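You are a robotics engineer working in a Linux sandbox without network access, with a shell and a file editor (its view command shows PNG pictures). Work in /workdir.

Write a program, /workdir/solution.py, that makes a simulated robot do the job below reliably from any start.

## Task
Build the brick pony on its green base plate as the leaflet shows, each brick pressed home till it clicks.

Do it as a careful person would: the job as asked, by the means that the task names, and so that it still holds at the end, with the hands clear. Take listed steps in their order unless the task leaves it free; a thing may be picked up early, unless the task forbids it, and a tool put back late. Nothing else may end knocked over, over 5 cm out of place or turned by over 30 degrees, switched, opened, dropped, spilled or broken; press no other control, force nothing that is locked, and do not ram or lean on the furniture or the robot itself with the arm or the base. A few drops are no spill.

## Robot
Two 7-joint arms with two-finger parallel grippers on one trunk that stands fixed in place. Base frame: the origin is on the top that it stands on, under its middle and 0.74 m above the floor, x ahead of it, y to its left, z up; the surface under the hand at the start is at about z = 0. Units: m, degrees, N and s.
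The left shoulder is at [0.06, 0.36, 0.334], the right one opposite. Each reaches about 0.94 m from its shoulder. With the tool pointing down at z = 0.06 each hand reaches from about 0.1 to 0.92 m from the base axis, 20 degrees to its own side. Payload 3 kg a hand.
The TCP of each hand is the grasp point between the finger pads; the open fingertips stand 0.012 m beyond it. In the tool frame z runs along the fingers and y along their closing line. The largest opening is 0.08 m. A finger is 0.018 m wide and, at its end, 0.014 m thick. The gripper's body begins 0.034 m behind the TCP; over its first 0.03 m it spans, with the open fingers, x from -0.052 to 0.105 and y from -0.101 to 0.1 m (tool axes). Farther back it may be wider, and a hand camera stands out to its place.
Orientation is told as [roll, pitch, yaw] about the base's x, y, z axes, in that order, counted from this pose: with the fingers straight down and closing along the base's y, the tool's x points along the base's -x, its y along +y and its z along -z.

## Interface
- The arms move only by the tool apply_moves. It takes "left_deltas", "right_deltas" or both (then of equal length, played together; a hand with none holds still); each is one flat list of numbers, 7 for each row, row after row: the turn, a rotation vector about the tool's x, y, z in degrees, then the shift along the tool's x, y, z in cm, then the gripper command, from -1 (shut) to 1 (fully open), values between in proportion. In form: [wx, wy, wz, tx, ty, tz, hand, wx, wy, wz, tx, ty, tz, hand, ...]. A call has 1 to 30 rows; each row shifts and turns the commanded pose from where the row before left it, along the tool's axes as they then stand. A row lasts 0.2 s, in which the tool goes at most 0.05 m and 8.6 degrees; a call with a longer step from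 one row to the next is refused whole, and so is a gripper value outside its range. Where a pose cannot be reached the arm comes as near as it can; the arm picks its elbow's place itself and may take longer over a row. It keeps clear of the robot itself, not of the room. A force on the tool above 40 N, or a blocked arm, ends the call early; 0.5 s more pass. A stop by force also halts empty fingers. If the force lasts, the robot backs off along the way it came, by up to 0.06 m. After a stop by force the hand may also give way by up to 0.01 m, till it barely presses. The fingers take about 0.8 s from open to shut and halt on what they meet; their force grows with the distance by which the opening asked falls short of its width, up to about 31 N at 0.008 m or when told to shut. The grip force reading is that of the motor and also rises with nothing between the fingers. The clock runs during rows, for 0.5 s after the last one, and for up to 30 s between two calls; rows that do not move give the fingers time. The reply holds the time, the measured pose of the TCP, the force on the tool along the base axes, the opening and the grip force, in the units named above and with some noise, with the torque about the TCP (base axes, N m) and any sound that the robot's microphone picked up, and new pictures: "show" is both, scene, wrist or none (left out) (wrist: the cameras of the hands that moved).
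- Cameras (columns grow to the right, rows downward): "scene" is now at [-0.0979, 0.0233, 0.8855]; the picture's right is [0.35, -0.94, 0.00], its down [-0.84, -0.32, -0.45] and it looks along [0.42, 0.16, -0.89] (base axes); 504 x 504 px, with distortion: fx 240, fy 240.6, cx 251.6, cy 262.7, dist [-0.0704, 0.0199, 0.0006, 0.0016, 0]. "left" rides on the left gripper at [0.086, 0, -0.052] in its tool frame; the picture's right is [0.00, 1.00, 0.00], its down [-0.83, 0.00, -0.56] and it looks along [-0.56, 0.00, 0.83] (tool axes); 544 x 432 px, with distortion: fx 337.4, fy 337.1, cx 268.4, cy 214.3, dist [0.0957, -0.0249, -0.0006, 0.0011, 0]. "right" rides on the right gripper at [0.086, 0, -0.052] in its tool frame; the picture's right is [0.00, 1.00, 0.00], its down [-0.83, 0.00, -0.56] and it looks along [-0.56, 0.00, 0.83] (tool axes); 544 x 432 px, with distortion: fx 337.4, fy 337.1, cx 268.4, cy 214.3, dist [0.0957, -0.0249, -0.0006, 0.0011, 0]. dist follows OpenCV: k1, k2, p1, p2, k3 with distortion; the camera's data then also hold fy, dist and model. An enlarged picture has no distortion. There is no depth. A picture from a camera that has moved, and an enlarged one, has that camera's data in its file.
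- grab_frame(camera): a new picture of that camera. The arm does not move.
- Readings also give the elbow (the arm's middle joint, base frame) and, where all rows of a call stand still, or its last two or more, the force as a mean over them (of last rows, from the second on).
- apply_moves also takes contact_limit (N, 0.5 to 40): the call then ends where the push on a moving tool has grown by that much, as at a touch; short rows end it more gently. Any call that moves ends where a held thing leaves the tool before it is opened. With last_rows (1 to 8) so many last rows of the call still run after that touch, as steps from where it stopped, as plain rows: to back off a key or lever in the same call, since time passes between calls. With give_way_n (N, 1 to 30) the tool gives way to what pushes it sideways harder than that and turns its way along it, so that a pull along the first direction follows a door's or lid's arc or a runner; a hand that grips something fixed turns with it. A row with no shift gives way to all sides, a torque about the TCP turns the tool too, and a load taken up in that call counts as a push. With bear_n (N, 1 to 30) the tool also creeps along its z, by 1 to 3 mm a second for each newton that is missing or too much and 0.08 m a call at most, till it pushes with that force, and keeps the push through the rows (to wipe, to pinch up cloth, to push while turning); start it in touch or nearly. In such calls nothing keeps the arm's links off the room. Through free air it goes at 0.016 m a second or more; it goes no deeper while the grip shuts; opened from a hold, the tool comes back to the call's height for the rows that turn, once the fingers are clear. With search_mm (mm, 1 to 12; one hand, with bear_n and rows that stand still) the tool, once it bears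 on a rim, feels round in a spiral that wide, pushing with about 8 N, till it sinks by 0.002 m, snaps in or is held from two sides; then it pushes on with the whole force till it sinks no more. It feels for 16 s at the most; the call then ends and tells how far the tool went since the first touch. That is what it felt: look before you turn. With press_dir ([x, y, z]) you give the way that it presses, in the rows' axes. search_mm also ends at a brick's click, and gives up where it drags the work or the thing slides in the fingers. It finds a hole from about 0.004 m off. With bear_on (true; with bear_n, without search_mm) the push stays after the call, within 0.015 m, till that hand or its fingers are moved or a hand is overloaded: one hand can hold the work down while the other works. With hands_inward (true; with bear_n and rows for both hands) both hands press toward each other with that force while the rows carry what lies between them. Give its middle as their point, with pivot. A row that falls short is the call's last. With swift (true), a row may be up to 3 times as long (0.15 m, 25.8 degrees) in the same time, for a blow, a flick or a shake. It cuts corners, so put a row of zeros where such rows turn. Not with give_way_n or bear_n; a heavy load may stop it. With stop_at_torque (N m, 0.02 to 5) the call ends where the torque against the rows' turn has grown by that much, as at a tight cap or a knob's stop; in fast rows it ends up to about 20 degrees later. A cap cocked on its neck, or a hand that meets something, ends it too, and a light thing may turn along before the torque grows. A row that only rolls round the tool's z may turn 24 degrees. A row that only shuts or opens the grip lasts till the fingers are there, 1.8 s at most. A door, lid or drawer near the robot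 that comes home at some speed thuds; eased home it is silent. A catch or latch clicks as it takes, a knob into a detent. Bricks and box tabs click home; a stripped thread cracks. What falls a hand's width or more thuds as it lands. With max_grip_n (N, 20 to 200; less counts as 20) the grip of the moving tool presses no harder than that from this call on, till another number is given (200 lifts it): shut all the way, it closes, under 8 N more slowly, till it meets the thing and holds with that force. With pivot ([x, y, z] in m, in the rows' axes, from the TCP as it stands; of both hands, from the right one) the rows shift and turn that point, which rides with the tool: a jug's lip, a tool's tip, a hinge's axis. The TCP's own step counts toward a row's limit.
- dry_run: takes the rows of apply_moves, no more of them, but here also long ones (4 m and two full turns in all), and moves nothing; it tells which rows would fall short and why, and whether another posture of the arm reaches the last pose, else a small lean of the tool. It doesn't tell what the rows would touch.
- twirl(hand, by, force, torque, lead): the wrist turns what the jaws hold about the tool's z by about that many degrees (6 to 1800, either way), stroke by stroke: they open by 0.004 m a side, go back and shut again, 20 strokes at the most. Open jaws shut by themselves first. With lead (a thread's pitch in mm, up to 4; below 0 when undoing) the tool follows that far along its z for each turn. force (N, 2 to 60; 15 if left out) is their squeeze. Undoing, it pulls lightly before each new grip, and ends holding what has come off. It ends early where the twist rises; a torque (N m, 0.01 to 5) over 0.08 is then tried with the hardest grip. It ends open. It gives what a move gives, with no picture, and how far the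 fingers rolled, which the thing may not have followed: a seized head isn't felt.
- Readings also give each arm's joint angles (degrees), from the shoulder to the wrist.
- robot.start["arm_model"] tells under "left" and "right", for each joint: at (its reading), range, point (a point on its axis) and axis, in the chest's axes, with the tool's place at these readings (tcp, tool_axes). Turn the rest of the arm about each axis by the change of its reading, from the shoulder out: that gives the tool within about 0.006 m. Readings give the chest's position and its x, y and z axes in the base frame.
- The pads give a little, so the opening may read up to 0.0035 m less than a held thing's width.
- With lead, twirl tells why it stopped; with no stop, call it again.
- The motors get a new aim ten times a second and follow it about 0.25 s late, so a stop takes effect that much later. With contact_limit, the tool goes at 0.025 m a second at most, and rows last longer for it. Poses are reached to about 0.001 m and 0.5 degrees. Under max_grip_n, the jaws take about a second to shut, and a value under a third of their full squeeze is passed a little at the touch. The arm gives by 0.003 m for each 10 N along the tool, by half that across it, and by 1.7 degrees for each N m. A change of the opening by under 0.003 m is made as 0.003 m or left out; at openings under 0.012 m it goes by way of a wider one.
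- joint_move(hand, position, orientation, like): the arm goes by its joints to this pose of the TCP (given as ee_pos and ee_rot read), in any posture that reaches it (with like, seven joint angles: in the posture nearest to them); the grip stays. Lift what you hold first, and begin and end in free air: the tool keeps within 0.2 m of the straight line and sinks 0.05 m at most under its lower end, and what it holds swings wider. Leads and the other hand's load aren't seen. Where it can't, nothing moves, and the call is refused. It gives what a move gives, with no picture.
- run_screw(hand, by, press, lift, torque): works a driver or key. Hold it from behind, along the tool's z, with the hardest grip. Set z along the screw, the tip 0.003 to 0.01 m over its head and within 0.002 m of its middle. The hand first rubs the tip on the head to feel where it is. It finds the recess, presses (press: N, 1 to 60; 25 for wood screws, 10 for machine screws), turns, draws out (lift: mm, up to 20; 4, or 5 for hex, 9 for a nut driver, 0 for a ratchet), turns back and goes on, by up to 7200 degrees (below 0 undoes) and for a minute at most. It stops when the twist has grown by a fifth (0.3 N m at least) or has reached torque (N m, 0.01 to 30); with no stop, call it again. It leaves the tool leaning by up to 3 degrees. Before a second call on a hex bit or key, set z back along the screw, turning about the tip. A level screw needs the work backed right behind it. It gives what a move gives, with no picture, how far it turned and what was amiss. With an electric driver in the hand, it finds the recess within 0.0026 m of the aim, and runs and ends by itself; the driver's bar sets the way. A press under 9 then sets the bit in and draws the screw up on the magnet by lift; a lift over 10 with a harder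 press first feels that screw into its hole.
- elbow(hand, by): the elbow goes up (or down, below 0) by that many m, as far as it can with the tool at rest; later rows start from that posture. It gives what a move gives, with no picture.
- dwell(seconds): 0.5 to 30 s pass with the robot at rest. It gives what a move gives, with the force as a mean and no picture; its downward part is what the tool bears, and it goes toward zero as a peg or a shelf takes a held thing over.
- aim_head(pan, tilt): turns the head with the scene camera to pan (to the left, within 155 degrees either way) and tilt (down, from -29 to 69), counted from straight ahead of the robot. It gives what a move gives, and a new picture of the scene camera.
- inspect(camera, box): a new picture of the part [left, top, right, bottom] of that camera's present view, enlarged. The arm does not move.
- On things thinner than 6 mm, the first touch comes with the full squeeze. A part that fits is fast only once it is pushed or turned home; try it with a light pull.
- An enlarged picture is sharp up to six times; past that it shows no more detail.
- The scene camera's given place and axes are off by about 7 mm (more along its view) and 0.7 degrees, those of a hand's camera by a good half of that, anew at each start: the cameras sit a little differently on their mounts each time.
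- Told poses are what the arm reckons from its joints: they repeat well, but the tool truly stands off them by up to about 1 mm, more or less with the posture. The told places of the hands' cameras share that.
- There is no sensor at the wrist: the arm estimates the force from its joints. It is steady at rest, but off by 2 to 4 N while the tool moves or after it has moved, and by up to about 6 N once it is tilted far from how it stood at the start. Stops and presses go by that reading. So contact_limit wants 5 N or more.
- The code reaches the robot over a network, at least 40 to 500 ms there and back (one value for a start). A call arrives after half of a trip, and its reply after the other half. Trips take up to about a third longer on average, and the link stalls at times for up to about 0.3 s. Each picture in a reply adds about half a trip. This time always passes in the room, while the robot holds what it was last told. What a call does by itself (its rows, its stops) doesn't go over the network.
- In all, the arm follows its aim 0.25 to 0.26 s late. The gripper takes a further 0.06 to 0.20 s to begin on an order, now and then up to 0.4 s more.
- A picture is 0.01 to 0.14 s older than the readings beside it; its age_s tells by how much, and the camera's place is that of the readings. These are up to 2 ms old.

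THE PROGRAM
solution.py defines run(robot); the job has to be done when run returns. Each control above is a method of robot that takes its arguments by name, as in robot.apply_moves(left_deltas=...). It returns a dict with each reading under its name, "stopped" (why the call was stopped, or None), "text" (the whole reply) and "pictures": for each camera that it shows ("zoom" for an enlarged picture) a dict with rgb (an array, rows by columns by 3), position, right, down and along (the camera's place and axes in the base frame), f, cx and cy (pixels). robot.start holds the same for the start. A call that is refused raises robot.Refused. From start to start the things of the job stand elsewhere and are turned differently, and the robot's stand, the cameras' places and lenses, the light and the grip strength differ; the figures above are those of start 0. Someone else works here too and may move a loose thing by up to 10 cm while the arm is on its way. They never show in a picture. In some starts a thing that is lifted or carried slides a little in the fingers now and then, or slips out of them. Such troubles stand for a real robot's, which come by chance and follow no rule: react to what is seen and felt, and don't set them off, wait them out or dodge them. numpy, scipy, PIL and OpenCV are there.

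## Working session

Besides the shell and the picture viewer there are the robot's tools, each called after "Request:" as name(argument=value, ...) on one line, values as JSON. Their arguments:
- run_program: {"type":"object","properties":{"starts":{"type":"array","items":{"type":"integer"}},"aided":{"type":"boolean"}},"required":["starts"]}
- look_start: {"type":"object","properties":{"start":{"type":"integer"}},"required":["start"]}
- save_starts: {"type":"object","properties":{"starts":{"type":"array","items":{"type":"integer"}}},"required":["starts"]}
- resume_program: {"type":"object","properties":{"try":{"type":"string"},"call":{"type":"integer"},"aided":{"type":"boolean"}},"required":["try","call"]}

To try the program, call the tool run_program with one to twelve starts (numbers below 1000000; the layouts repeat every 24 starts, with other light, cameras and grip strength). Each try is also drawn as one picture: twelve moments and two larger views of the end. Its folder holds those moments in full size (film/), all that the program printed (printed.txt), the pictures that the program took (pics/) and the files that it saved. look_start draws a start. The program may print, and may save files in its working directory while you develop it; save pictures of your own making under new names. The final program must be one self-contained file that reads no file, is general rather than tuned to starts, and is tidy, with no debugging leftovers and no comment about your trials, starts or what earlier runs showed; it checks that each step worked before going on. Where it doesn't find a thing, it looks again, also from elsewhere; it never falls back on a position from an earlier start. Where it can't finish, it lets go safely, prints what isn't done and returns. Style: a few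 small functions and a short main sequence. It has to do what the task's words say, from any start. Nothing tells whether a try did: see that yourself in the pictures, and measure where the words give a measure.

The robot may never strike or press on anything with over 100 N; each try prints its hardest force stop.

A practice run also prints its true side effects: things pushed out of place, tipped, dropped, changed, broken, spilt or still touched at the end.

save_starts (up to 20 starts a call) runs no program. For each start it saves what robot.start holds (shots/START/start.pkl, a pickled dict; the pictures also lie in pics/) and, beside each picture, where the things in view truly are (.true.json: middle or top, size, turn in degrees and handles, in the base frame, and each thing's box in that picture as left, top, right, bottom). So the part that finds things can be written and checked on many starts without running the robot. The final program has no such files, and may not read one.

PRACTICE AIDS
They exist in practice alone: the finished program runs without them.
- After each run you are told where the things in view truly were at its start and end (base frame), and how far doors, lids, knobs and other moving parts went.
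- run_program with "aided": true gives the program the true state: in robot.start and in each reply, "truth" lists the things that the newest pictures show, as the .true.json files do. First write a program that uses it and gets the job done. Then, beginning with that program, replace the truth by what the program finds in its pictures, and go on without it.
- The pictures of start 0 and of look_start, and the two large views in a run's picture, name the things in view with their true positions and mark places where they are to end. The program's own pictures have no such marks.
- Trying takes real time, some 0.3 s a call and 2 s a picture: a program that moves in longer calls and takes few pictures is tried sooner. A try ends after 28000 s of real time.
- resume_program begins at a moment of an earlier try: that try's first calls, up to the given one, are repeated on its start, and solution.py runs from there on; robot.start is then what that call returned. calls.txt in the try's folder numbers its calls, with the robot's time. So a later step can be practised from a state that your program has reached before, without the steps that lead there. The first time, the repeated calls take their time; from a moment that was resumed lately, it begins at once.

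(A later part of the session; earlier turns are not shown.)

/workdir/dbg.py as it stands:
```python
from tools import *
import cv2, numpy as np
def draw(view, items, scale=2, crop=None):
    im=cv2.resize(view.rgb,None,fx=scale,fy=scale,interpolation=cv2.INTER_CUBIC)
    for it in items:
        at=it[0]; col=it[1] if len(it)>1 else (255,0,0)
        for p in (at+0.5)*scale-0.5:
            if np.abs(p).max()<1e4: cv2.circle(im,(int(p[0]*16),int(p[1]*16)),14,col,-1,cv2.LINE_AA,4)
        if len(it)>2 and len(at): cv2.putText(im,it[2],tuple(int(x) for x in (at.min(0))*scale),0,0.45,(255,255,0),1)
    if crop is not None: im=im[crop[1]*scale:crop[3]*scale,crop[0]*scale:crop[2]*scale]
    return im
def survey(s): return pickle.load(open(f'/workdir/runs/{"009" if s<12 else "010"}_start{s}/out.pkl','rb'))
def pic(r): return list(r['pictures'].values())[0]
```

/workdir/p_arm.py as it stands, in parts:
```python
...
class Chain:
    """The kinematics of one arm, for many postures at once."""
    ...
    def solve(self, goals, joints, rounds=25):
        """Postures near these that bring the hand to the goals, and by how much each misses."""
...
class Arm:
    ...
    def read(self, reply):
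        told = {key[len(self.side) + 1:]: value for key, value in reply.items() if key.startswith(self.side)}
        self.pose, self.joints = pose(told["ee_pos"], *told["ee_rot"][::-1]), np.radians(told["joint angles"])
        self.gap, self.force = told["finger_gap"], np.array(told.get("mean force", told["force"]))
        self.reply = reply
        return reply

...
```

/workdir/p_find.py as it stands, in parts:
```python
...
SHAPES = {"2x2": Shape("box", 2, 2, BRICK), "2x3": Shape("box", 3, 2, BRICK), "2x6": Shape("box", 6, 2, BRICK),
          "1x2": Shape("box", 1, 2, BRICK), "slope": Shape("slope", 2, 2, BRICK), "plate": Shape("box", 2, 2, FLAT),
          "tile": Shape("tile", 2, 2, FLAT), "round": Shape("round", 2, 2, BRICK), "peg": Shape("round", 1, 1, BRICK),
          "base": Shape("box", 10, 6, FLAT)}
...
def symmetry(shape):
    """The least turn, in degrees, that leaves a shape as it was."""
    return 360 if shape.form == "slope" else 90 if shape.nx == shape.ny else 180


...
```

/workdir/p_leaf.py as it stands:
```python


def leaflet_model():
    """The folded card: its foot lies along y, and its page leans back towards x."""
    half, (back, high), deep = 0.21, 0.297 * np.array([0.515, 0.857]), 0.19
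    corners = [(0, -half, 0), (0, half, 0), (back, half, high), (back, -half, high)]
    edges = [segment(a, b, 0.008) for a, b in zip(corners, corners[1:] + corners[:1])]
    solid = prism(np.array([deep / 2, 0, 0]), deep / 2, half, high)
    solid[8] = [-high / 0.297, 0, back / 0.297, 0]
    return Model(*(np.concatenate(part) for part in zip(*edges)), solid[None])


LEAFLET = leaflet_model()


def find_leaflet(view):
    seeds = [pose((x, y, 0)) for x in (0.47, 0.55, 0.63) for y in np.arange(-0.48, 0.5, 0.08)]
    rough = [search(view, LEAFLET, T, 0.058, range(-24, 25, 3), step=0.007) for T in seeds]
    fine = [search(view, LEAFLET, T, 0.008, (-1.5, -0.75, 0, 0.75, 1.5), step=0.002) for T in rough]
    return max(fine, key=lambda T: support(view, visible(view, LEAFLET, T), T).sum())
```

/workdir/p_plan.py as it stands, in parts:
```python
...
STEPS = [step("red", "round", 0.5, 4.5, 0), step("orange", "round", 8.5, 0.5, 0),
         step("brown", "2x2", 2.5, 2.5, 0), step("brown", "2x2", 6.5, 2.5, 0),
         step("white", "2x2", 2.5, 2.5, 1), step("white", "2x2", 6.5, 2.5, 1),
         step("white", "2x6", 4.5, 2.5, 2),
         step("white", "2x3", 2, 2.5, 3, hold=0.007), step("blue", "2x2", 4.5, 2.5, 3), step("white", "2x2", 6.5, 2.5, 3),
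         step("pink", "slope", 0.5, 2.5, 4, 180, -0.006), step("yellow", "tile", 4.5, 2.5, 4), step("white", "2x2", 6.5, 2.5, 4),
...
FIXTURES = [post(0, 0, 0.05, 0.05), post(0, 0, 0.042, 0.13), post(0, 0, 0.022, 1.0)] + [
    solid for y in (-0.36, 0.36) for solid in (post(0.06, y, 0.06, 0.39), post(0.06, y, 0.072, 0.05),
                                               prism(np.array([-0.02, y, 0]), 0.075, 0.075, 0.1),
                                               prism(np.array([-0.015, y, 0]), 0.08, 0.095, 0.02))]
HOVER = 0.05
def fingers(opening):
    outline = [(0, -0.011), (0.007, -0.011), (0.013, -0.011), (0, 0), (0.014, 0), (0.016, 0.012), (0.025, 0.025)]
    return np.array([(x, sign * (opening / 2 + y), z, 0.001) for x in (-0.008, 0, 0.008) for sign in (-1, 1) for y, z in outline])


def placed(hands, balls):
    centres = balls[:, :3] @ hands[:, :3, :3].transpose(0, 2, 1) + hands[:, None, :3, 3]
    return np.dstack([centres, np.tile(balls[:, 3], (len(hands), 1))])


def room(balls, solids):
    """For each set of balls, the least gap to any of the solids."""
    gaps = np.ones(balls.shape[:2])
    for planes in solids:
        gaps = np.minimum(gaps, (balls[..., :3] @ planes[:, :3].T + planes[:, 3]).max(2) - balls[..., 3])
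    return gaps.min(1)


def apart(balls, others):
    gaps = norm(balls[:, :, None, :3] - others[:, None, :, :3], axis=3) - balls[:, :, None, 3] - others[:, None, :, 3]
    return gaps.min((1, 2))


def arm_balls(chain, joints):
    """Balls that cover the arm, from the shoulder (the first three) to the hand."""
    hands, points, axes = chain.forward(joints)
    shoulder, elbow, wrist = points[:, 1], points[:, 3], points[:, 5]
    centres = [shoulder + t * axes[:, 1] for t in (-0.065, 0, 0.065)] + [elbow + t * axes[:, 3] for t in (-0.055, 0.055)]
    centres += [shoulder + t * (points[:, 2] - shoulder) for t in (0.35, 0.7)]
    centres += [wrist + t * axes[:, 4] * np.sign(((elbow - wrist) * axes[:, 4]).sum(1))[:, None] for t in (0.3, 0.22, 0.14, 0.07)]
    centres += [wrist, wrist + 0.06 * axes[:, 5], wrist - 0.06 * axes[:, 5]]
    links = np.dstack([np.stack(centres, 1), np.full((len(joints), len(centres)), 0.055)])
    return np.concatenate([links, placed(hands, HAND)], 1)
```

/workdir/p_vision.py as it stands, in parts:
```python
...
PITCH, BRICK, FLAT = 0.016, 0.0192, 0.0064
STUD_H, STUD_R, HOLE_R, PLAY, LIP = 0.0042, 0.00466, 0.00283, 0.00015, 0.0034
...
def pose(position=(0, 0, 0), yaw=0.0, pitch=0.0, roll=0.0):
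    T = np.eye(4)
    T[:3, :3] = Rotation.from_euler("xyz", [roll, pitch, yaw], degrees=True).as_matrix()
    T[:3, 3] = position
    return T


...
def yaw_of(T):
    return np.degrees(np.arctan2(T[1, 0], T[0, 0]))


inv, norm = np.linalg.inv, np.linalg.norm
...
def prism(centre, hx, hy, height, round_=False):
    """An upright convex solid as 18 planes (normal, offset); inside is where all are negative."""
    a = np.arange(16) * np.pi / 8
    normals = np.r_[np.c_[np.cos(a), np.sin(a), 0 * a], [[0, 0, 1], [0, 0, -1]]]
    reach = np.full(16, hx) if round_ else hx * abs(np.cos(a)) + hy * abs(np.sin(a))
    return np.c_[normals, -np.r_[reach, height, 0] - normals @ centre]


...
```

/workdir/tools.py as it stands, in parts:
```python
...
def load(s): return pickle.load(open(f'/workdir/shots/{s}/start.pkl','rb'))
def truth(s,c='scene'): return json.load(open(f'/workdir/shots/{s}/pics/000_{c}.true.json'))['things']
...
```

View /workdir/v/a.png

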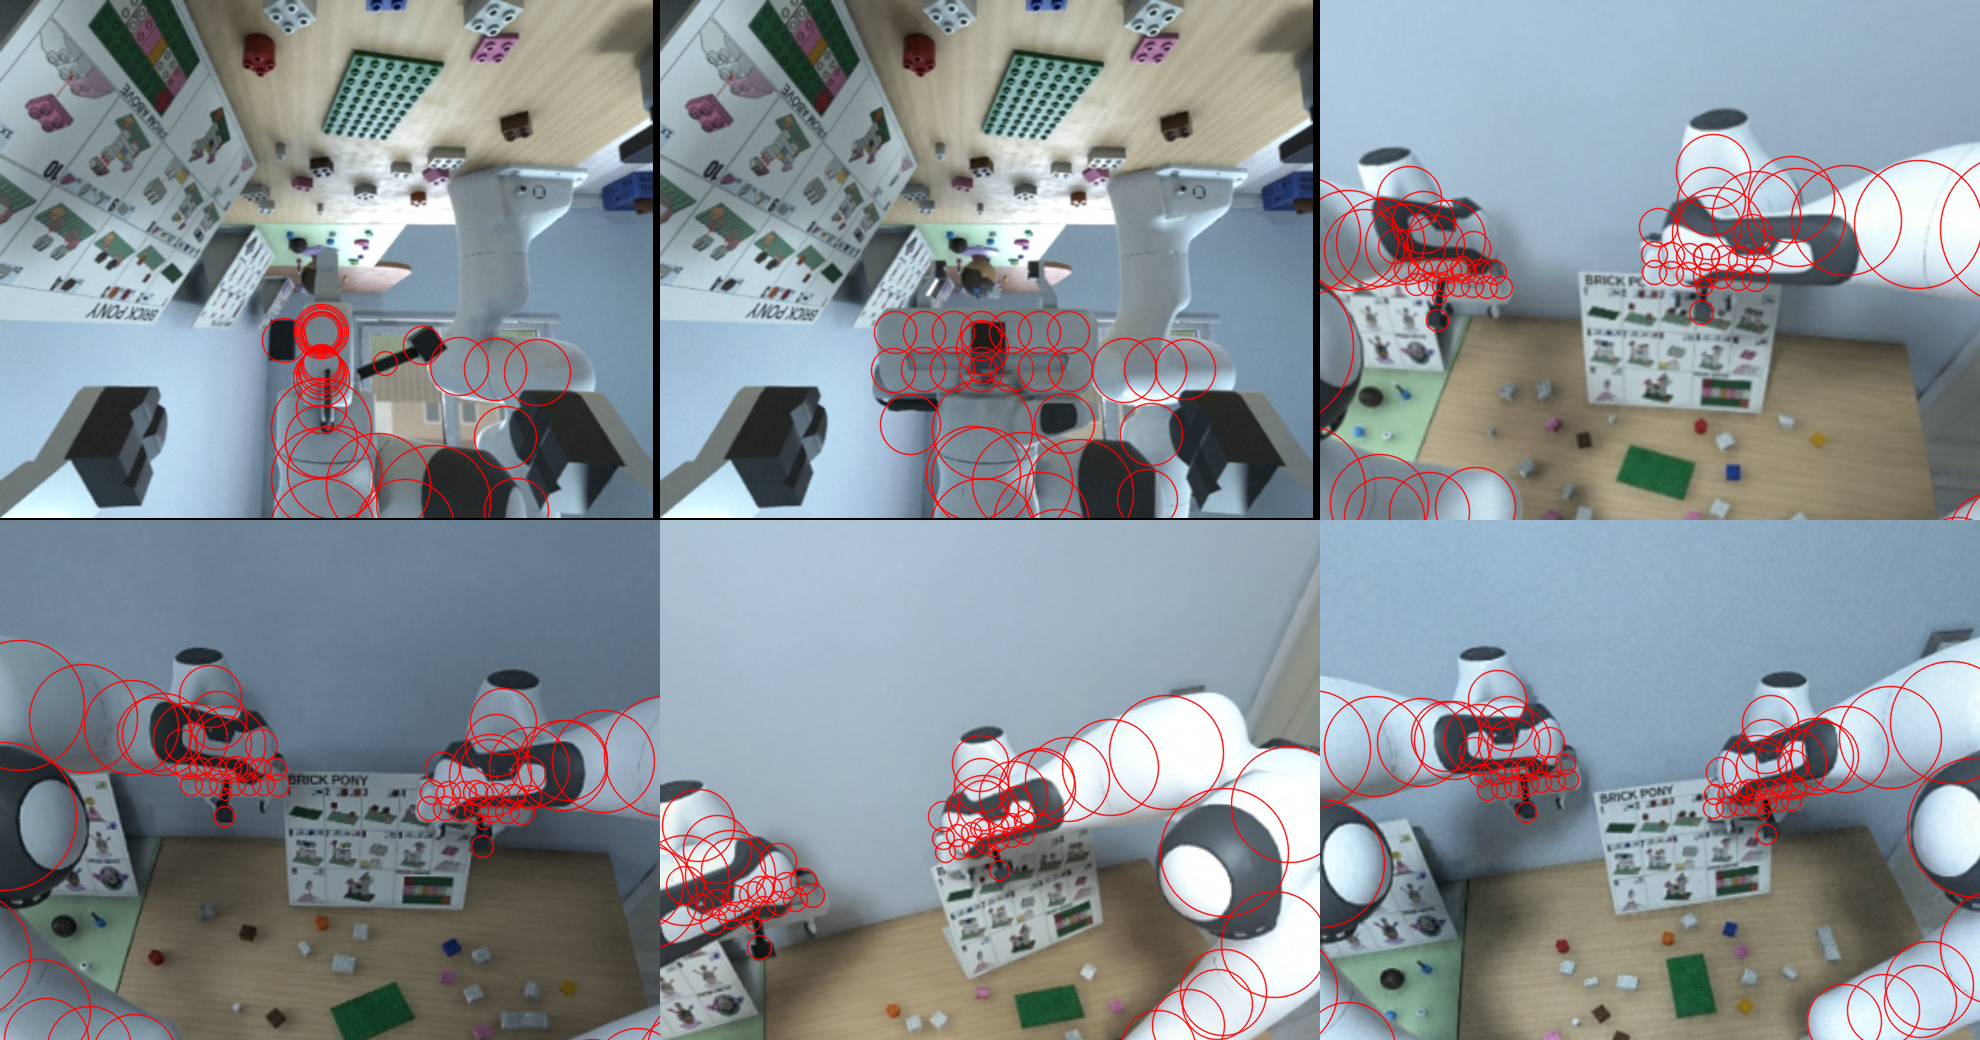

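```bash
cd /workdir && sed -i 's/wrist + 0.06 \* axes\[:, 5\], wrist - 0.06 \* axes\[:, 5\]/wrist + 0.065 * axes[:, 5], wrist - 0.065 * axes[:, 5]/' p_plan.py && cat > t9.py <<'E'
import time
exec(open('p_vision.py').read()+open('p_find.py').read()+open('p_leaf.py').read()+open('p_arm.py').read()+open('p_plan.py').read())
from dbg import *
np.set_printoptions(suppress=True,linewidth=170,precision=3)
LAY=pickle.load(open('layouts.pkl','rb')); LEAF=pickle.load(open('leaf.pkl','rb'))
def seeds(ch,sg,H):
    wrist=H[:,:3,3]+0.2*H[:,:3,2]-ch.points[0]; az=np.degrees(np.arctan2(wrist[:,1],wrist[:,0])); yaw=np.degrees(np.arctan2(-H[:,0,1],H[:,1,1]))
    q=np.tile([0,0,0,130,0,45,0.],(len(H),1)); q[:,0]=-sg*az; q[:,6]=(sg*(yaw-az)+225)%360-225
    return np.radians(q)
def solid(shape,T):
    s=SHAPES[shape]; return prism(np.zeros(3),s.nx*PITCH/2,s.ny*PITCH/2,s.height+STUD_H,s.form=='round')@inv(T)
def reach(side,H,big,small,opening):
    ch=CH[side]; sg=1 if side=='left' else -1; q0=seeds(ch,sg,H); out=np.ones(len(H)); why=np.zeros((len(H),5))+1
    for lift in (0,HOVER):
        G=pose((0,0,lift))@H; q,miss=ch.solve(G,q0 if lift==0 else q)
        B=arm_balls(ch,q)
        c=np.c_[np.where((miss<5e-4)&(abs(q[:,6]-q0[:,6])<0.7)&(abs(q[:,2])<0.7),np.minimum(q-ch.limits[0],ch.limits[1]-q).min(1)*0.2-0.014,-1),room(B[:,3:],big),apart(B[:,11:],B[:,:3]),apart(B,PARK['right' if sg>0 else 'left']),
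           np.minimum(room(np.concatenate([B[:,14:],placed(G,fingers(opening))],1),small)+0.004,(B[...,2]-B[...,3]).min(1))]
        why=np.minimum(why,c)
    return why
def grasps(st):
    s=SHAPES[st.shape]; z=0.018 if s.height>0.01 else 0.0132
    yaws=(90,270,70,250,110,290) if st.shape=='peg' else range(0,360,30) if s.form=='round' else (0,180)
    return np.array([pose((st.hold,0,z),y) for y in yaws])
tot=0
for s in range(24):
    st0=load(s); CH={k:Chain(st0,k) for k in ('left','right')}; PARK={}
    for k,sg in (('left',1),('right',-1)):
        H=pose((0.15,sg*0.70,0.38),sg*75)[None]; PARK[k]=arm_balls(CH[k],CH[k].solve(H,seeds(CH[k],sg,H))[0])
    tp=truth(s)[0]; P=pose((*tp['centre'][:2],0),tp['yaw']) if 'plate' in tp['name'] else [T for c,n,T in LAY[s] if n=='base'][0]
    big=FIXTURES+list(LEAFLET.solids@inv(pose((-0.005,0,0))@LEAF[s]))
    pcs=[p for p in LAY[s] if p[1]!='base' and not(p[1]=='peg' and p[2][1,3]>0.5 and s not in(0,1,2,3,5,6,8,10,11,12,13,14,20,21,23))]
    place={k:[reach(k,P@st.slot@grasps(st),big,[],0.04).min(1) for st in STEPS] for k in CH}
    print(s,'plate',P[:2,3],round(yaw_of(P)),{k:sum(p.max()>0.008 for p in place[k]) for k in CH})
    left=list(pcs); built=[solid('base',P)]
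    for i,st in enumerate(STEPS):
        c=[p for p in left if p[:2]==st[:2]]; best=None
        for p in c:
            small=built+[solid(o[1],o[2]) for o in left if o is not p]; G=grasps(st); turns=range(0,360,30 if st.shape=='peg' else symmetry(SHAPES[st.shape]))
            H=np.concatenate([p[2]@pose(yaw=t)@G for t in turns]); w=SHAPES[st.shape].ny*PITCH
            pk={k:reach(k,H,big,small,w+0.014).min(1) for k in CH}
            sc=(max(np.minimum(pk[k],np.tile(place[k][i],len(turns))).max() for k in CH),max(pk[k].max() for k in CH))
            if best is None or sc>best[0]: best=(sc,p,small)
        if best:
            sc,p,small=best
            if sc[1]<0.006:
                res=[]
                for lean in (0,20,35,45):
                    ys=np.arange(0,360,10); H=np.array([p[2]@pose((0,0,0.018),y,lean) for y in ys]); r=np.maximum(*[reach(k,H,big,small,w+0.02).min(1) for k in CH])
                    mis=abs((ys+45)%90-45) if st.shape in('2x2','tile','plate') else 0*ys if SHAPES[st.shape].form=='round' else abs((ys+90)%180-90)
                    res.append(mis[r>0.006].min() if (r>0.006).any() else None)
                print('    ',i,st.colour,st.shape,p[2][:2,3],'aligned %.3f'%sc[1],'least misalignment by lean',res)
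            elif sc[0]<0.006: tot+=1
            left=[o for o in left if o is not p]
        built.append(solid(st.shape,P@st.slot))
    print('    relays',tot); tot=0
E
export OMP_NUM_THREADS=1; time python3 t9.py
```

```text
0 plate [0.072 0.21 ] 1 {'left': np.int64(0), 'right': np.int64(0)}
     0 red round [0.464 0.187] aligned -0.010 least misalignment by lean [None, None, None, None]
     1 orange round [0.394 0.13 ] aligned -0.008 least misalignment by lean [None, None, None, None]
     2 brown 2x2 [0.288 0.398] aligned -0.013 least misalignment by lean [None, None, None, None]
     3 brown 2x2 [0.277 0.466] aligned -1.000 least misalignment by lean [None, None, None, None]
     4 white 2x2 [ 0.158 -0.013] aligned -0.006 least misalignment by lean [None, None, None, None]
     5 white 2x2 [0.369 0.222] aligned -0.006 least misalignment by lean [None, None, None, None]
     6 white 2x6 [0.19  0.075] aligned -0.005 least misalignment by lean [None, None, None, None]
     7 white 2x3 [0.193 0.104] aligned -0.012 least misalignment by lean [None, None, None, None]
     8 blue 2x2 [0.259 0.085] aligned -0.006 least misalignment by lean [None, None, None, None]
     9 white 2x2 [0.463 0.341] aligned -0.008 least misalignment by lean [None, None, None, None]
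     10 pink slope [0.301 0.641] aligned -0.006 least misalignment by lean [None, None, None, None]
     11 yellow tile [0.373 0.025] aligned -0.012 least misalignment by lean [None, None, None, None]
     12 white 2x2 [ 0.201 -0.201] aligned -0.022 least misalignment by lean [None, None, None, None]
     13 white 2x3 [0.304 0.277] aligned -0.031 least misalignment by lean [None, None, None, None]
     14 white 1x2 [0.377 0.6  ] aligned -0.008 least misalignment by lean [None, None, None, None]
     15 pink slope [0.426 0.423] aligned -0.007 least misalignment by lean [None, None, None, None]
     16 white slope [ 0.108 -0.069] aligned -0.043 least misalignment by lean [None, None, None, None]
     17 pink plate [ 0.343 -0.051] aligned -0.010 least misalignment by lean [None, None, None, None]
     18 white peg [0.388 0.295] aligned -0.006 least misalignment by lean [None, None, None, None]
     19 white peg [0.405 0.523] aligned -0.007 least misalignment by lean [None, None, None, None]
    relays 0
1 plate [0.304 0.082] 78 {'left': np.int64(0), 'right': np.int64(0)}
     0 red round [ 0.429 -0.011] aligned -0.015 least misalignment by lean [None, None, None, None]
     1 orange round [0.174 0.416] aligned -0.072 least misalignment by lean [None, None, None, None]
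     2 brown 2x2 [0.369 0.26 ] aligned -0.005 least misalignment by lean [None, None, None, None]
     3 brown 2x2 [0.115 0.129] aligned -0.014 least misalignment by lean [None, None, None, None]
     4 white 2x2 [ 0.228 -0.066] aligned -0.006 least misalignment by lean [None, None, None, None]
     5 white 2x2 [0.49  0.476] aligned -0.010 least misalignment by lean [None, None, None, None]
     6 white 2x6 [ 0.181 -0.217] aligned -0.024 least misalignment by lean [None, None, None, None]
     7 white 2x3 [0.499 0.382] aligned -0.010 least misalignment by lean [None, None, None, None]
     8 blue 2x2 [ 0.313 -0.093] aligned -0.007 least misalignment by lean [None, None, None, None]
     9 white 2x2 [ 0.394 -0.071] aligned -0.010 least misalignment by lean [None, None, None, None]
     10 pink slope [0.406 0.341] aligned -0.006 least misalignment by lean [None, None, None, None]
     11 yellow tile [ 0.415 -0.293] aligned -0.007 least misalignment by lean [None, None, None, None]
     12 white 2x2 [0.284 0.375] aligned -0.020 least misalignment by lean [None, None, None, None]
     13 white 2x3 [0.177 0.221] aligned -0.024 least misalignment by lean [None, None, None, None]
     14 white 1x2 [0.236 0.268] aligned -0.033 least misalignment by lean [None, None, None, None]
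     15 pink slope [0.173 0.292] aligned -0.035 least misalignment by lean [None, None, None, None]
     16 white slope [ 0.459 -0.216] aligned -0.009 least misalignment by lean [None, None, None, None]
     17 pink plate [ 0.201 -0.011] aligned -0.008 least misalignment by lean [None, None, None, None]
     18 white peg [0.372 0.486] aligned -0.006 least misalignment by lean [None, None, None, None]
     19 white peg [0.431 0.2  ] aligned -0.008 least misalignment by lean [None, None, None, None]
    relays 0
2 plate [ 0.398 -0.106] 16 {'left': np.int64(0), 'right': np.int64(0)}
     0 red round [ 0.248 -0.103] aligned -0.005 least misalignment by lean [None, None, None, None]
     1 orange round [0.469 0.05 ] aligned -0.015 least misalignment by lean [None, None, None, None]
     2 brown 2x2 [0.37  0.175] aligned -0.006 least misalignment by lean [None, None, None, None]
     3 brown 2x2 [0.396 0.115] aligned -0.009 least misalignment by lean [None, None, None, None]
     4 white 2x2 [0.171 0.008] aligned -0.007 least misalignment by lean [None, None, None, None]
     5 white 2x2 [ 0.425 -0.227] aligned -0.007 least misalignment by lean [None, None, None, None]
     6 white 2x6 [ 0.234 -0.175] aligned -0.020 least misalignment by lean [None, None, None, None]
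     7 white 2x3 [0.298 0.099] aligned -0.006 least misalignment by lean [None, None, None, None]
     9 white 2x2 [0.469 0.232] aligned -0.009 least misalignment by lean [None, None, None, None]
     10 pink slope [0.207 0.188] aligned -0.021 least misalignment by lean [None, None, None, None]
     11 yellow tile [ 0.408 -0.339] aligned -0.007 least misalignment by lean [None, None, None, None]
     12 white 2x2 [0.063 0.136] aligned -0.029 least misalignment by lean [None, None, None, None]
     13 white 2x3 [0.336 0.32 ] aligned -0.026 least misalignment by lean [None, None, None, None]
     14 white 1x2 [0.369 0.376] aligned -0.005 least misalignment by lean [None, None, None, None]
     15 pink slope [0.301 0.22 ] aligned -0.028 least misalignment by lean [None, None, None, None]
     16 white slope [ 0.338 -0.346] aligned -0.021 least misalignment by lean [None, None, None, None]
     17 pink plate [ 0.177 -0.422] aligned -0.072 least misalignment by lean [None, None, None, None]
     18 white peg [ 0.22  -0.044] aligned -0.006 least misalignment by lean [None, None, None, None]
     19 white peg [0.237 0.347] aligned -0.029 least misalignment by lean [None, None, None, None]
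    relays 0
3 plate [ 0.408 -0.104] -5 {'left': np.int64(0), 'right': np.int64(0)}
     1 orange round [0.393 0.38 ] aligned -0.005 least misalignment by lean [None, None, None, None]
     2 brown 2x2 [0.37 0.06] aligned -0.010 least misalignment by lean [None, None, None, None]
     3 brown 2x2 [0.349 0.491] aligned -0.005 least misalignment by lean [None, None, None, None]
     4 white 2x2 [0.467 0.206] aligned -0.010 least misalignment by lean [None, None, None, None]
     5 white 2x2 [ 0.128 -0.148] aligned -0.015 least misalignment by lean [None, None, None, None]
     6 white 2x6 [0.229 0.06 ] aligned -0.006 least misalignment by lean [None, None, None, None]
     7 white 2x3 [0.104 0.186] aligned -0.019 least misalignment by lean [None, None, None, None]
     8 blue 2x2 [ 0.274 -0.02 ] aligned -0.008 least misalignment by lean [None, None, None, None]
     9 white 2x2 [0.22  0.339] aligned -0.033 least misalignment by lean [None, None, None, None]
     10 pink slope [0.478 0.362] aligned -0.008 least misalignment by lean [None, None, None, None]
     11 yellow tile [ 0.268 -0.077] aligned -0.007 least misalignment by lean [None, None, None, None]
     12 white 2x2 [ 0.013 -0.152] aligned -0.050 least misalignment by lean [None, None, None, None]
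     13 white 2x3 [0.324 0.434] aligned -1.000 least misalignment by lean [None, None, None, None]
     14 white 1x2 [0.382 0.234] aligned -0.006 least misalignment by lean [None, None, None, None]
     15 pink slope [0.159 0.439] aligned -1.000 least misalignment by lean [None, None, None, None]
     16 white slope [ 0.336 -0.211] aligned -0.005 least misalignment by lean [None, None, None, None]
     17 pink plate [0.42  0.134] aligned -0.010 least misalignment by lean [None, None, None, None]
     18 white peg [0.266 0.133] aligned -0.017 least misalignment by lean [None, None, None, None]
     19 white peg [0.233 0.194] aligned -0.022 least misalignment by lean [None, None, None, None]
    relays 0
4 plate [ 0.297 -0.187] -78 {'left': np.int64(0), 'right': np.int64(0)}
     0 red round [ 0.244 -0.06 ] aligned -0.006 least misalignment by lean [None, None, None, None]
     1 orange round [0.453 0.114] aligned -0.012 least misalignment by lean [None, None, None, None]
     2 brown 2x2 [0.183 0.089] aligned -0.012 least misalignment by lean [None, None, None, None]
     3 brown 2x2 [0.244 0.309] aligned -0.033 least misalignment by lean [None, None, None, None]
     4 white 2x2 [ 0.458 -0.034] aligned -0.016 least misalignment by lean [None, None, None, None]
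     5 white 2x2 [ 0.173 -0.368] aligned -0.037 least misalignment by lean [None, None, None, None]
     6 white 2x6 [ 0.188 -0.588] aligned -1.000 least misalignment by lean [None, None, None, None]
     7 white 2x3 [0.357 0.05 ] aligned -0.009 least misalignment by lean [None, None, None, None]
     8 blue 2x2 [ 0.281 -0.552] aligned -1.000 least misalignment by lean [None, None, None, None]
     9 white 2x2 [0.36  0.315] aligned -0.026 least misalignment by lean [None, None, None, None]
     10 pink slope [ 0.073 -0.137] aligned -0.020 least misalignment by lean [None, None, None, None]
     11 yellow tile [ 0.44  -0.163] aligned -0.010 least misalignment by lean [None, None, None, None]
     12 white 2x2 [ 0.306 -0.455] aligned -1.000 least misalignment by lean [None, None, None, None]
     13 white 2x3 [ 0.308 -0.039] aligned -0.008 least misalignment by lean [None, None, None, None]
     14 white 1x2 [0.391 0.13 ] aligned -0.008 least misalignment by lean [None, None, None, None]
     15 pink slope [ 0.306 -0.328] aligned -0.029 least misalignment by lean [None, None, None, None]
     17 pink plate [ 0.424 -0.307] aligned -0.007 least misalignment by lean [None, None, None, None]
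     18 white peg [ 0.379 -0.008] aligned -0.012 least misalignment by lean [None, None, None, None]
     19 white peg [0.312 0.189] aligned -0.026 least misalignment by lean [None, None, None, None]
    relays 0
5 plate [ 0.255 -0.028] -63 {'left': np.int64(0), 'right': np.int64(0)}
     0 red round [0.366 0.476] aligned -0.005 least misalignment by lean [None, None, None, None]
     1 orange round [0.478 0.099] aligned -0.014 least misalignment by lean [None, None, None, None]
     2 brown 2x2 [0.443 0.271] aligned -0.008 least misalignment by lean [None, None, None, None]
     3 brown 2x2 [0.232 0.178] aligned -0.020 least misalignment by lean [None, None, None, None]
     4 white 2x2 [ 0.405 -0.28 ] aligned -0.006 least misalignment by lean [None, None, None, None]
     5 white 2x2 [0.497 0.379] aligned -0.010 least misalignment by lean [None, None, None, None]
     6 white 2x6 [ 0.251 -0.358] aligned -0.026 least misalignment by lean [None, None, None, None]
     7 white 2x3 [0.37 0.04] aligned -0.010 least misalignment by lean [None, None, None, None]
     8 blue 2x2 [ 0.425 -0.21 ] aligned -0.008 least misalignment by lean [None, None, None, None]
     9 white 2x2 [0.458 0.   ] aligned -0.017 least misalignment by lean [None, None, None, None]
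     10 pink slope [ 0.223 -0.266] aligned -0.032 least misalignment by lean [None, None, None, None]
     11 yellow tile [ 0.335 -0.472] aligned -1.000 least misalignment by lean [None, None, None, None]
     12 white 2x2 [ 0.309 -0.252] aligned -0.034 least misalignment by lean [None, None, None, None]
     13 white 2x3 [0.178 0.45 ] aligned -1.000 least misalignment by lean [None, None, None, None]
     14 white 1x2 [0.407 0.133] aligned -0.009 least misalignment by lean [None, None, None, None]
     15 pink slope [ 0.088 -0.026] aligned -0.035 least misalignment by lean [None, None, None, None]
     16 white slope [ 0.321 -0.387] aligned -0.014 least misalignment by lean [None, None, None, None]
     17 pink plate [ 0.35  -0.196] aligned -0.006 least misalignment by lean [None, None, None, None]
     18 white peg [0.332 0.641] aligned -0.007 least misalignment by lean [None, None, None, None]
     19 white peg [0.038 0.135] aligned -0.032 least misalignment by lean [None, None, None, None]
    relays 0
6 plate [0.306 0.141] -92 {'left': np.int64(0), 'right': np.int64(0)}
     0 red round [0.226 0.526] aligned -1.000 least misalignment by lean [None, None, None, None]
     1 orange round [0.234 0.329] aligned -0.034 least misalignment by lean [None, None, None, None]
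     2 brown 2x2 [0.431 0.059] aligned -0.013 least misalignment by lean [None, None, None, None]
     3 brown 2x2 [0.153 0.473] aligned -1.000 least misalignment by lean [None, None, None, None]
     4 white 2x2 [0.078 0.139] aligned -0.023 least misalignment by lean [None, None, None, None]
     5 white 2x2 [ 0.315 -0.273] aligned -0.031 least misalignment by lean [None, None, None, None]
     6 white 2x6 [ 0.399 -0.19 ] aligned -0.007 least misalignment by lean [None, None, None, None]
     7 white 2x3 [0.408 0.146] aligned -0.011 least misalignment by lean [None, None, None, None]
     8 blue 2x2 [ 0.259 -0.199] aligned -0.024 least misalignment by lean [None, None, None, None]
     9 white 2x2 [ 0.2   -0.293] aligned -0.035 least misalignment by lean [None, None, None, None]
     10 pink slope [ 0.282 -0.013] aligned -0.008 least misalignment by lean [None, None, None, None]
     11 yellow tile [ 0.328 -0.1  ] aligned -0.008 least misalignment by lean [None, None, None, None]
     12 white 2x2 [0.214 0.382] aligned -0.041 least misalignment by lean [None, None, None, None]
     13 white 2x3 [0.326 0.414] aligned -1.000 least misalignment by lean [None, None, None, None]
     14 white 1x2 [0.425 0.4  ] aligned -0.007 least misalignment by lean [None, None, None, None]
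     15 pink slope [0.191 0.152] aligned -0.017 least misalignment by lean [None, None, None, None]
     16 white slope [ 0.162 -0.194] aligned -0.020 least misalignment by lean [None, None, None, None]
     17 pink plate [ 0.434 -0.003] aligned -0.017 least misalignment by lean [None, None, None, None]
     18 white peg [0.381 0.54 ] aligned -0.007 least misalignment by lean [None, None, None, None]
     19 white peg [0.445 0.353] aligned -0.007 least misalignment by lean [None, None, None, None]
    relays 0
7 plate [ 0.331 -0.252] -96 {'left': np.int64(0), 'right': np.int64(0)}
     0 red round [ 0.097 -0.003] aligned -0.006 least misalignment by lean [None, None, None, None]
     1 orange round [0.435 0.13 ] aligned -0.010 least misalignment by lean [None, None, None, None]
     2 brown 2x2 [0.322 0.19 ] aligned -0.005 least misalignment by lean [None, None, None, None]
     3 brown 2x2 [0.149 0.158] aligned -0.016 least misalignment by lean [None, None, None, None]
     4 white 2x2 [0.382 0.074] aligned -0.009 least misalignment by lean [None, None, None, None]
     5 white 2x2 [0.373 0.025] aligned -0.011 least misalignment by lean [None, None, None, None]
     6 white 2x6 [ 0.194 -0.279] aligned -0.033 least misalignment by lean [None, None, None, None]
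< truncated lines 160-364 >
....085] aligned -0.011 least misalignment by lean [None, None, None, None]
     14 white 1x2 [0.136 0.236] aligned -0.025 least misalignment by lean [None, None, None, None]
     15 pink slope [0.442 0.052] aligned -0.014 least misalignment by lean [None, None, None, None]
     16 white slope [ 0.225 -0.424] aligned -1.000 least misalignment by lean [None, None, None, None]
     17 pink plate [ 0.296 -0.403] aligned -0.006 least misalignment by lean [None, None, None, None]
     18 white peg [0.183 0.006] aligned -0.007 least misalignment by lean [None, None, None, None]
     19 white peg [ 0.093 -0.043] aligned -0.005 least misalignment by lean [None, None, None, None]
    relays 0
17 plate [ 0.285 -0.188] 83 {'left': np.int64(0), 'right': np.int64(0)}
     0 red round [0.328 0.005] aligned -0.010 least misalignment by lean [None, None, None, None]
     1 orange round [0.287 0.199] aligned -0.025 least misalignment by lean [None, None, None, None]
     2 brown 2x2 [0.221 0.065] aligned -0.005 least misalignment by lean [None, None, None, None]
     3 brown 2x2 [0.366 0.169] aligned -0.006 least misalignment by lean [None, None, None, None]
     4 white 2x2 [ 0.159 -0.065] aligned -0.005 least misalignment by lean [None, None, None, None]
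     5 white 2x2 [ 0.166 -0.299] aligned -0.035 least misalignment by lean [None, None, None, None]
     6 white 2x6 [ 0.16  -0.596] aligned -1.000 least misalignment by lean [None, None, None, None]
     7 white 2x3 [0.3   0.065] aligned -0.007 least misalignment by lean [None, None, None, None]
     8 blue 2x2 [ 0.16  -0.417] aligned -0.082 least misalignment by lean [None, None, None, None]
     9 white 2x2 [0.317 0.383] aligned -0.014 least misalignment by lean [None, None, None, None]
     10 pink slope [0.435 0.297] aligned -0.007 least misalignment by lean [None, None, None, None]
     11 yellow tile [ 0.462 -0.114] aligned -0.013 least misalignment by lean [None, None, None, None]
     12 white 2x2 [ 0.36  -0.414] aligned -1.000 least misalignment by lean [None, None, None, None]
     13 white 2x3 [ 0.415 -0.033] aligned -0.012 least misalignment by lean [None, None, None, None]
     14 white 1x2 [ 0.138 -0.198] aligned -0.020 least misalignment by lean [None, None, None, None]
     15 pink slope [0.151 0.113] aligned -0.013 least misalignment by lean [None, None, None, None]
     16 white slope [ 0.33  -0.355] aligned -0.019 least misalignment by lean [None, None, None, None]
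     17 pink plate [ 0.252 -0.363] aligned -0.024 least misalignment by lean [None, None, None, None]
     18 white peg [0.092 0.196] aligned -0.020 least misalignment by lean [None, None, None, None]
     19 white peg [0.233 0.17 ] aligned -0.020 least misalignment by lean [None, None, None, None]
    relays 0
18 plate [ 0.411 -0.345] -95 {'left': np.int64(0), 'right': np.int64(0)}
     0 red round [ 0.157 -0.091] aligned -0.011 least misalignment by lean [None, None, None, None]
     1 orange round [0.322 0.005] aligned -0.010 least misalignment by lean [None, None, None, None]
     2 brown 2x2 [0.456 0.14 ] aligned -0.011 least misalignment by lean [None, None, None, None]
     3 brown 2x2 [0.268 0.184] aligned -0.022 least misalignment by lean [None, None, None, None]
     4 white 2x2 [0.416 0.073] aligned -0.011 least misalignment by lean [None, None, None, None]
     5 white 2x2 [0.349 0.143] aligned -0.006 least misalignment by lean [None, None, None, None]
     6 white 2x6 [ 0.27  -0.381] aligned -0.020 least misalignment by lean [None, None, None, None]
     7 white 2x3 [ 0.387 -0.158] aligned -0.007 least misalignment by lean [None, None, None, None]
     8 blue 2x2 [ 0.239 -0.25 ] aligned -0.030 least misalignment by lean [None, None, None, None]
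     9 white 2x2 [ 0.085 -0.185] aligned -0.018 least misalignment by lean [None, None, None, None]
     10 pink slope [ 0.3   -0.084] aligned -0.007 least misalignment by lean [None, None, None, None]
     11 yellow tile [ 0.235 -0.492] aligned -1.000 least misalignment by lean [None, None, None, None]
     12 white 2x2 [ 0.205 -0.182] aligned -0.020 least misalignment by lean [None, None, None, None]
     13 white 2x3 [0.115 0.121] aligned -0.013 least misalignment by lean [None, None, None, None]
     14 white 1x2 [0.183 0.055] aligned -0.005 least misalignment by lean [None, None, None, None]
     15 pink slope [0.212 0.336] aligned -0.035 least misalignment by lean [None, None, None, None]
     16 white slope [ 0.358 -0.214] aligned -0.014 least misalignment by lean [None, None, None, None]
     17 pink plate [ 0.317 -0.16 ] aligned -0.006 least misalignment by lean [None, None, None, None]
     18 white peg [0.182 0.101] aligned -0.012 least misalignment by lean [None, None, None, None]
     19 white peg [0.343 0.25 ] aligned -0.033 least misalignment by lean [None, None, None, None]
    relays 0
19 plate [ 0.299 -0.103] -90 {'left': np.int64(0), 'right': np.int64(0)}
     0 red round [ 0.459 -0.124] aligned -0.011 least misalignment by lean [None, None, None, None]
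     1 orange round [0.459 0.106] aligned -0.012 least misalignment by lean [None, None, None, None]
     2 brown 2x2 [0.353 0.153] aligned -0.006 least misalignment by lean [None, None, None, None]
     3 brown 2x2 [0.468 0.266] aligned -0.009 least misalignment by lean [None, None, None, None]
     4 white 2x2 [ 0.393 -0.174] aligned -0.007 least misalignment by lean [None, None, None, None]
     5 white 2x2 [ 0.443 -0.266] aligned -0.008 least misalignment by lean [None, None, None, None]
     6 white 2x6 [ 0.265 -0.242] aligned -0.030 least misalignment by lean [None, None, None, None]
     7 white 2x3 [0.41  0.022] aligned -0.013 least misalignment by lean [None, None, None, None]
     8 blue 2x2 [ 0.213 -0.112] aligned -0.014 least misalignment by lean [None, None, None, None]
     9 white 2x2 [0.177 0.164] aligned -0.017 least misalignment by lean [None, None, None, None]
     10 pink slope [0.312 0.057] aligned -0.007 least misalignment by lean [None, None, None, None]
     12 white 2x2 [ 0.29  -0.222] aligned -0.028 least misalignment by lean [None, None, None, None]
     13 white 2x3 [0.282 0.251] aligned -0.032 least misalignment by lean [None, None, None, None]
     14 white 1x2 [0.119 0.026] aligned -0.006 least misalignment by lean [None, None, None, None]
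     15 pink slope [0.082 0.106] aligned -0.050 least misalignment by lean [None, None, None, None]
     16 white slope [ 0.161 -0.209] aligned -0.023 least misalignment by lean [None, None, None, None]
     17 pink plate [ 0.396 -0.352] aligned -0.006 least misalignment by lean [None, None, None, None]
     18 white peg [0.326 0.372] aligned -0.016 least misalignment by lean [None, None, None, None]
     19 white peg [0.076 0.224] aligned -0.023 least misalignment by lean [None, None, None, None]
    relays 0
20 plate [ 0.296 -0.01 ] 114 {'left': np.int64(0), 'right': np.int64(0)}
     0 red round [0.584 0.219] aligned -0.016 least misalignment by lean [None, None, None, None]
     1 orange round [ 0.408 -0.135] aligned -0.008 least misalignment by lean [None, None, None, None]
     2 brown 2x2 [0.298 0.389] aligned -0.015 least misalignment by lean [None, None, None, None]
     3 brown 2x2 [0.319 0.279] aligned -0.032 least misalignment by lean [None, None, None, None]
     4 white 2x2 [0.391 0.183] aligned -0.007 least misalignment by lean [None, None, None, None]
     5 white 2x2 [ 0.211 -0.181] aligned -0.020 least misalignment by lean [None, None, None, None]
     6 white 2x6 [ 0.382 -0.422] aligned -0.005 least misalignment by lean [None, None, None, None]
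     7 white 2x3 [0.144 0.059] aligned -0.005 least misalignment by lean [None, None, None, None]
     8 blue 2x2 [ 0.287 -0.351] aligned -0.025 least misalignment by lean [None, None, None, None]
     9 white 2x2 [0.176 0.248] aligned -0.027 least misalignment by lean [None, None, None, None]
     10 pink slope [0.167 0.122] aligned -0.014 least misalignment by lean [None, None, None, None]
     11 yellow tile [ 0.218 -0.29 ] aligned -0.034 least misalignment by lean [None, None, None, None]
     12 white 2x2 [ 0.219 -0.468] aligned -1.000 least misalignment by lean [None, None, None, None]
     13 white 2x3 [0.541 0.167] aligned -0.015 least misalignment by lean [None, None, None, None]
     14 white 1x2 [0.263 0.206] aligned -0.025 least misalignment by lean [None, None, None, None]
     15 pink slope [0.189 0.422] aligned -0.062 least misalignment by lean [None, None, None, None]
     16 white slope [ 0.316 -0.221] aligned -0.029 least misalignment by lean [None, None, None, None]
     17 pink plate [ 0.16  -0.025] aligned -0.007 least misalignment by lean [None, None, None, None]
     18 white peg [0.313 0.172] aligned -0.005 least misalignment by lean [None, None, None, None]
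     19 white peg [0.43 0.24] aligned -0.007 least misalignment by lean [None, None, None, None]
    relays 0
21 plate [ 0.179 -0.039] 9 {'left': np.int64(0), 'right': np.int64(0)}
     0 red round [ 0.442 -0.034] aligned -0.014 least misalignment by lean [None, None, None, None]
     1 orange round [0.416 0.323] aligned -0.006 least misalignment by lean [None, None, None, None]
     2 brown 2x2 [0.306 0.478] aligned -1.000 least misalignment by lean [None, None, None, None]
     4 white 2x2 [ 0.334 -0.169] aligned -0.005 least misalignment by lean [None, None, None, None]
     5 white 2x2 [0.498 0.301] aligned -0.010 least misalignment by lean [None, None, None, None]
     6 white 2x6 [0.133 0.133] aligned -0.014 least misalignment by lean [None, None, None, None]
     7 white 2x3 [0.177 0.223] aligned -0.024 least misalignment by lean [None, None, None, None]
     8 blue 2x2 [ 0.158 -0.283] aligned -0.033 least misalignment by lean [None, None, None, None]
     9 white 2x2 [ 0.243 -0.295] aligned -0.032 least misalignment by lean [None, None, None, None]
     10 pink slope [0.211 0.061] aligned -0.006 least misalignment by lean [None, None, None, None]
     11 yellow tile [ 0.295 -0.234] aligned -0.031 least misalignment by lean [None, None, None, None]
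     12 white 2x2 [0.174 0.487] aligned -1.000 least misalignment by lean [None, None, None, None]
     13 white 2x3 [0.239 0.312] aligned -0.033 least misalignment by lean [None, None, None, None]
     14 white 1x2 [0.413 0.057] aligned -0.012 least misalignment by lean [None, None, None, None]
     15 pink slope [0.199 0.365] aligned -0.030 least misalignment by lean [None, None, None, None]
     16 white slope [ 0.443 -0.176] aligned -0.009 least misalignment by lean [None, None, None, None]
     17 pink plate [ 0.33 -0.44] aligned -1.000 least misalignment by lean [None, None, None, None]
     18 white peg [0.321 0.18 ] aligned -0.005 least misalignment by lean [None, None, None, None]
     19 white peg [0.403 0.193] aligned -0.007 least misalignment by lean [None, None, None, None]
    relays 0
22 plate [0.403 0.004] 43 {'left': np.int64(0), 'right': np.int64(0)}
     0 red round [0.572 0.248] aligned -0.012 least misalignment by lean [None, None, None, None]
     1 orange round [0.203 0.003] aligned -0.007 least misalignment by lean [None, None, None, None]
     2 brown 2x2 [0.402 0.472] aligned -0.006 least misalignment by lean [None, None, None, None]
     3 brown 2x2 [0.52  0.391] aligned -0.011 least misalignment by lean [None, None, None, None]
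     4 white 2x2 [ 0.406 -0.211] aligned -0.007 least misalignment by lean [None, None, None, None]
     5 white 2x2 [0.323 0.171] aligned -0.005 least misalignment by lean [None, None, None, None]
     6 white 2x6 [ 0.267 -0.038] aligned -0.007 least misalignment by lean [None, None, None, None]
     7 white 2x3 [0.47  0.257] aligned -0.009 least misalignment by lean [None, None, None, None]
     8 blue 2x2 [ 0.283 -0.214] aligned -0.027 least misalignment by lean [None, None, None, None]
     9 white 2x2 [ 0.449 -0.128] aligned -0.011 least misalignment by lean [None, None, None, None]
     10 pink slope [ 0.17  -0.082] aligned -0.011 least misalignment by lean [None, None, None, None]
     11 yellow tile [0.212 0.171] aligned -0.020 least misalignment by lean [None, None, None, None]
     12 white 2x2 [0.198 0.356] aligned -0.030 least misalignment by lean [None, None, None, None]
     13 white 2x3 [0.461 0.161] aligned -0.010 least misalignment by lean [None, None, None, None]
     14 white 1x2 [0.436 0.32 ] aligned -0.007 least misalignment by lean [None, None, None, None]
     15 pink slope [0.136 0.179] aligned -0.019 least misalignment by lean [None, None, None, None]
     16 white slope [0.258 0.07 ] aligned -0.006 least misalignment by lean [None, None, None, None]
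     17 pink plate [ 0.483 -0.276] aligned -0.010 least misalignment by lean [None, None, None, None]
     18 white peg [0.379 0.283] aligned -0.005 least misalignment by lean [None, None, None, None]
     19 white peg [0.354 0.364] aligned -0.015 least misalignment by lean [None, None, None, None]
    relays 0
23 plate [ 0.35  -0.075] -108 {'left': np.int64(0), 'right': np.int64(0)}
     0 red round [0.177 0.528] aligned -1.000 least misalignment by lean [None, None, None, None]
     2 brown 2x2 [0.417 0.209] aligned -0.007 least misalignment by lean [None, None, None, None]
     3 brown 2x2 [0.293 0.357] aligned -0.023 least misalignment by lean [None, None, None, None]
     4 white 2x2 [ 0.37  -0.357] aligned -0.005 least misalignment by lean [None, None, None, None]
     5 white 2x2 [0.102 0.015] aligned -0.006 least misalignment by lean [None, None, None, None]
     6 white 2x6 [ 0.479 -0.257] aligned -0.009 least misalignment by lean [None, None, None, None]
     7 white 2x3 [0.295 0.076] aligned -0.006 least misalignment by lean [None, None, None, None]
     8 blue 2x2 [ 0.366 -0.28 ] aligned -0.005 least misalignment by lean [None, None, None, None]
     9 white 2x2 [0.37  0.149] aligned -0.007 least misalignment by lean [None, None, None, None]
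     10 pink slope [0.446 0.376] aligned -0.008 least misalignment by lean [None, None, None, None]
     11 yellow tile [ 0.231 -0.231] aligned -0.028 least misalignment by lean [None, None, None, None]
     12 white 2x2 [ 0.1   -0.111] aligned -0.036 least misalignment by lean [None, None, None, None]
     13 white 2x3 [0.271 0.236] aligned -0.029 least misalignment by lean [None, None, None, None]
     14 white 1x2 [0.219 0.162] aligned -0.018 least misalignment by lean [None, None, None, None]
     15 pink slope [0.475 0.029] aligned -0.017 least misalignment by lean [None, None, None, None]
     16 white slope [ 0.202 -0.17 ] aligned -0.019 least misalignment by lean [None, None, None, None]
     17 pink plate [ 0.188 -0.03 ] aligned -0.007 least misalignment by lean [None, None, None, None]
     18 white peg [0.413 0.496] aligned -0.007 least misalignment by lean [None, None, None, None]
     19 white peg [0.058 0.128] aligned -0.033 least misalignment by lean [None, None, None, None]
    relays 0
real	2m31.691s
user	2m29.635s
sys	0m0.628s
```

```bash
cd /workdir && sed -i 's/room(B\[:,3:\],big)/room(B[:,7:],big)/; s/{k:sum(p.max()>0.008 for p in place\[k\]) for k in CH}/[int(sum(p.max()>0.008 for p in place[k])) for k in CH],end=" "/; s/res.append(mis\[r>0.006\].min()/res.append(int(mis[r>0.006].min())/; s/print(.    .,i,st.colour,st.shape,p\[2\]\[:2,3\],.aligned %.3f.%sc\[1\],.least misalignment by lean.,res)/print("|",st.shape,p[2][:2,3].round(2),res,end="")/' t9.py && sed -i 's/for s in range(24):/import sys\nfor s in range(int(sys.argv[1]),int(sys.argv[2])):/' t9.py; export OMP_NUM_THREADS=1; python3 t9.py 0 1 | cut -c1-600
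```

```text
0 plate [0.072 0.21 ] 1 [0, 2] | 2x2 [0.29 0.4 ] [None, 0, 0, 0]| 2x2 [0.28 0.47] [None, None, 0, 0]| slope [ 0.11 -0.07] [None, 10, 0, 0]    relays 15
```

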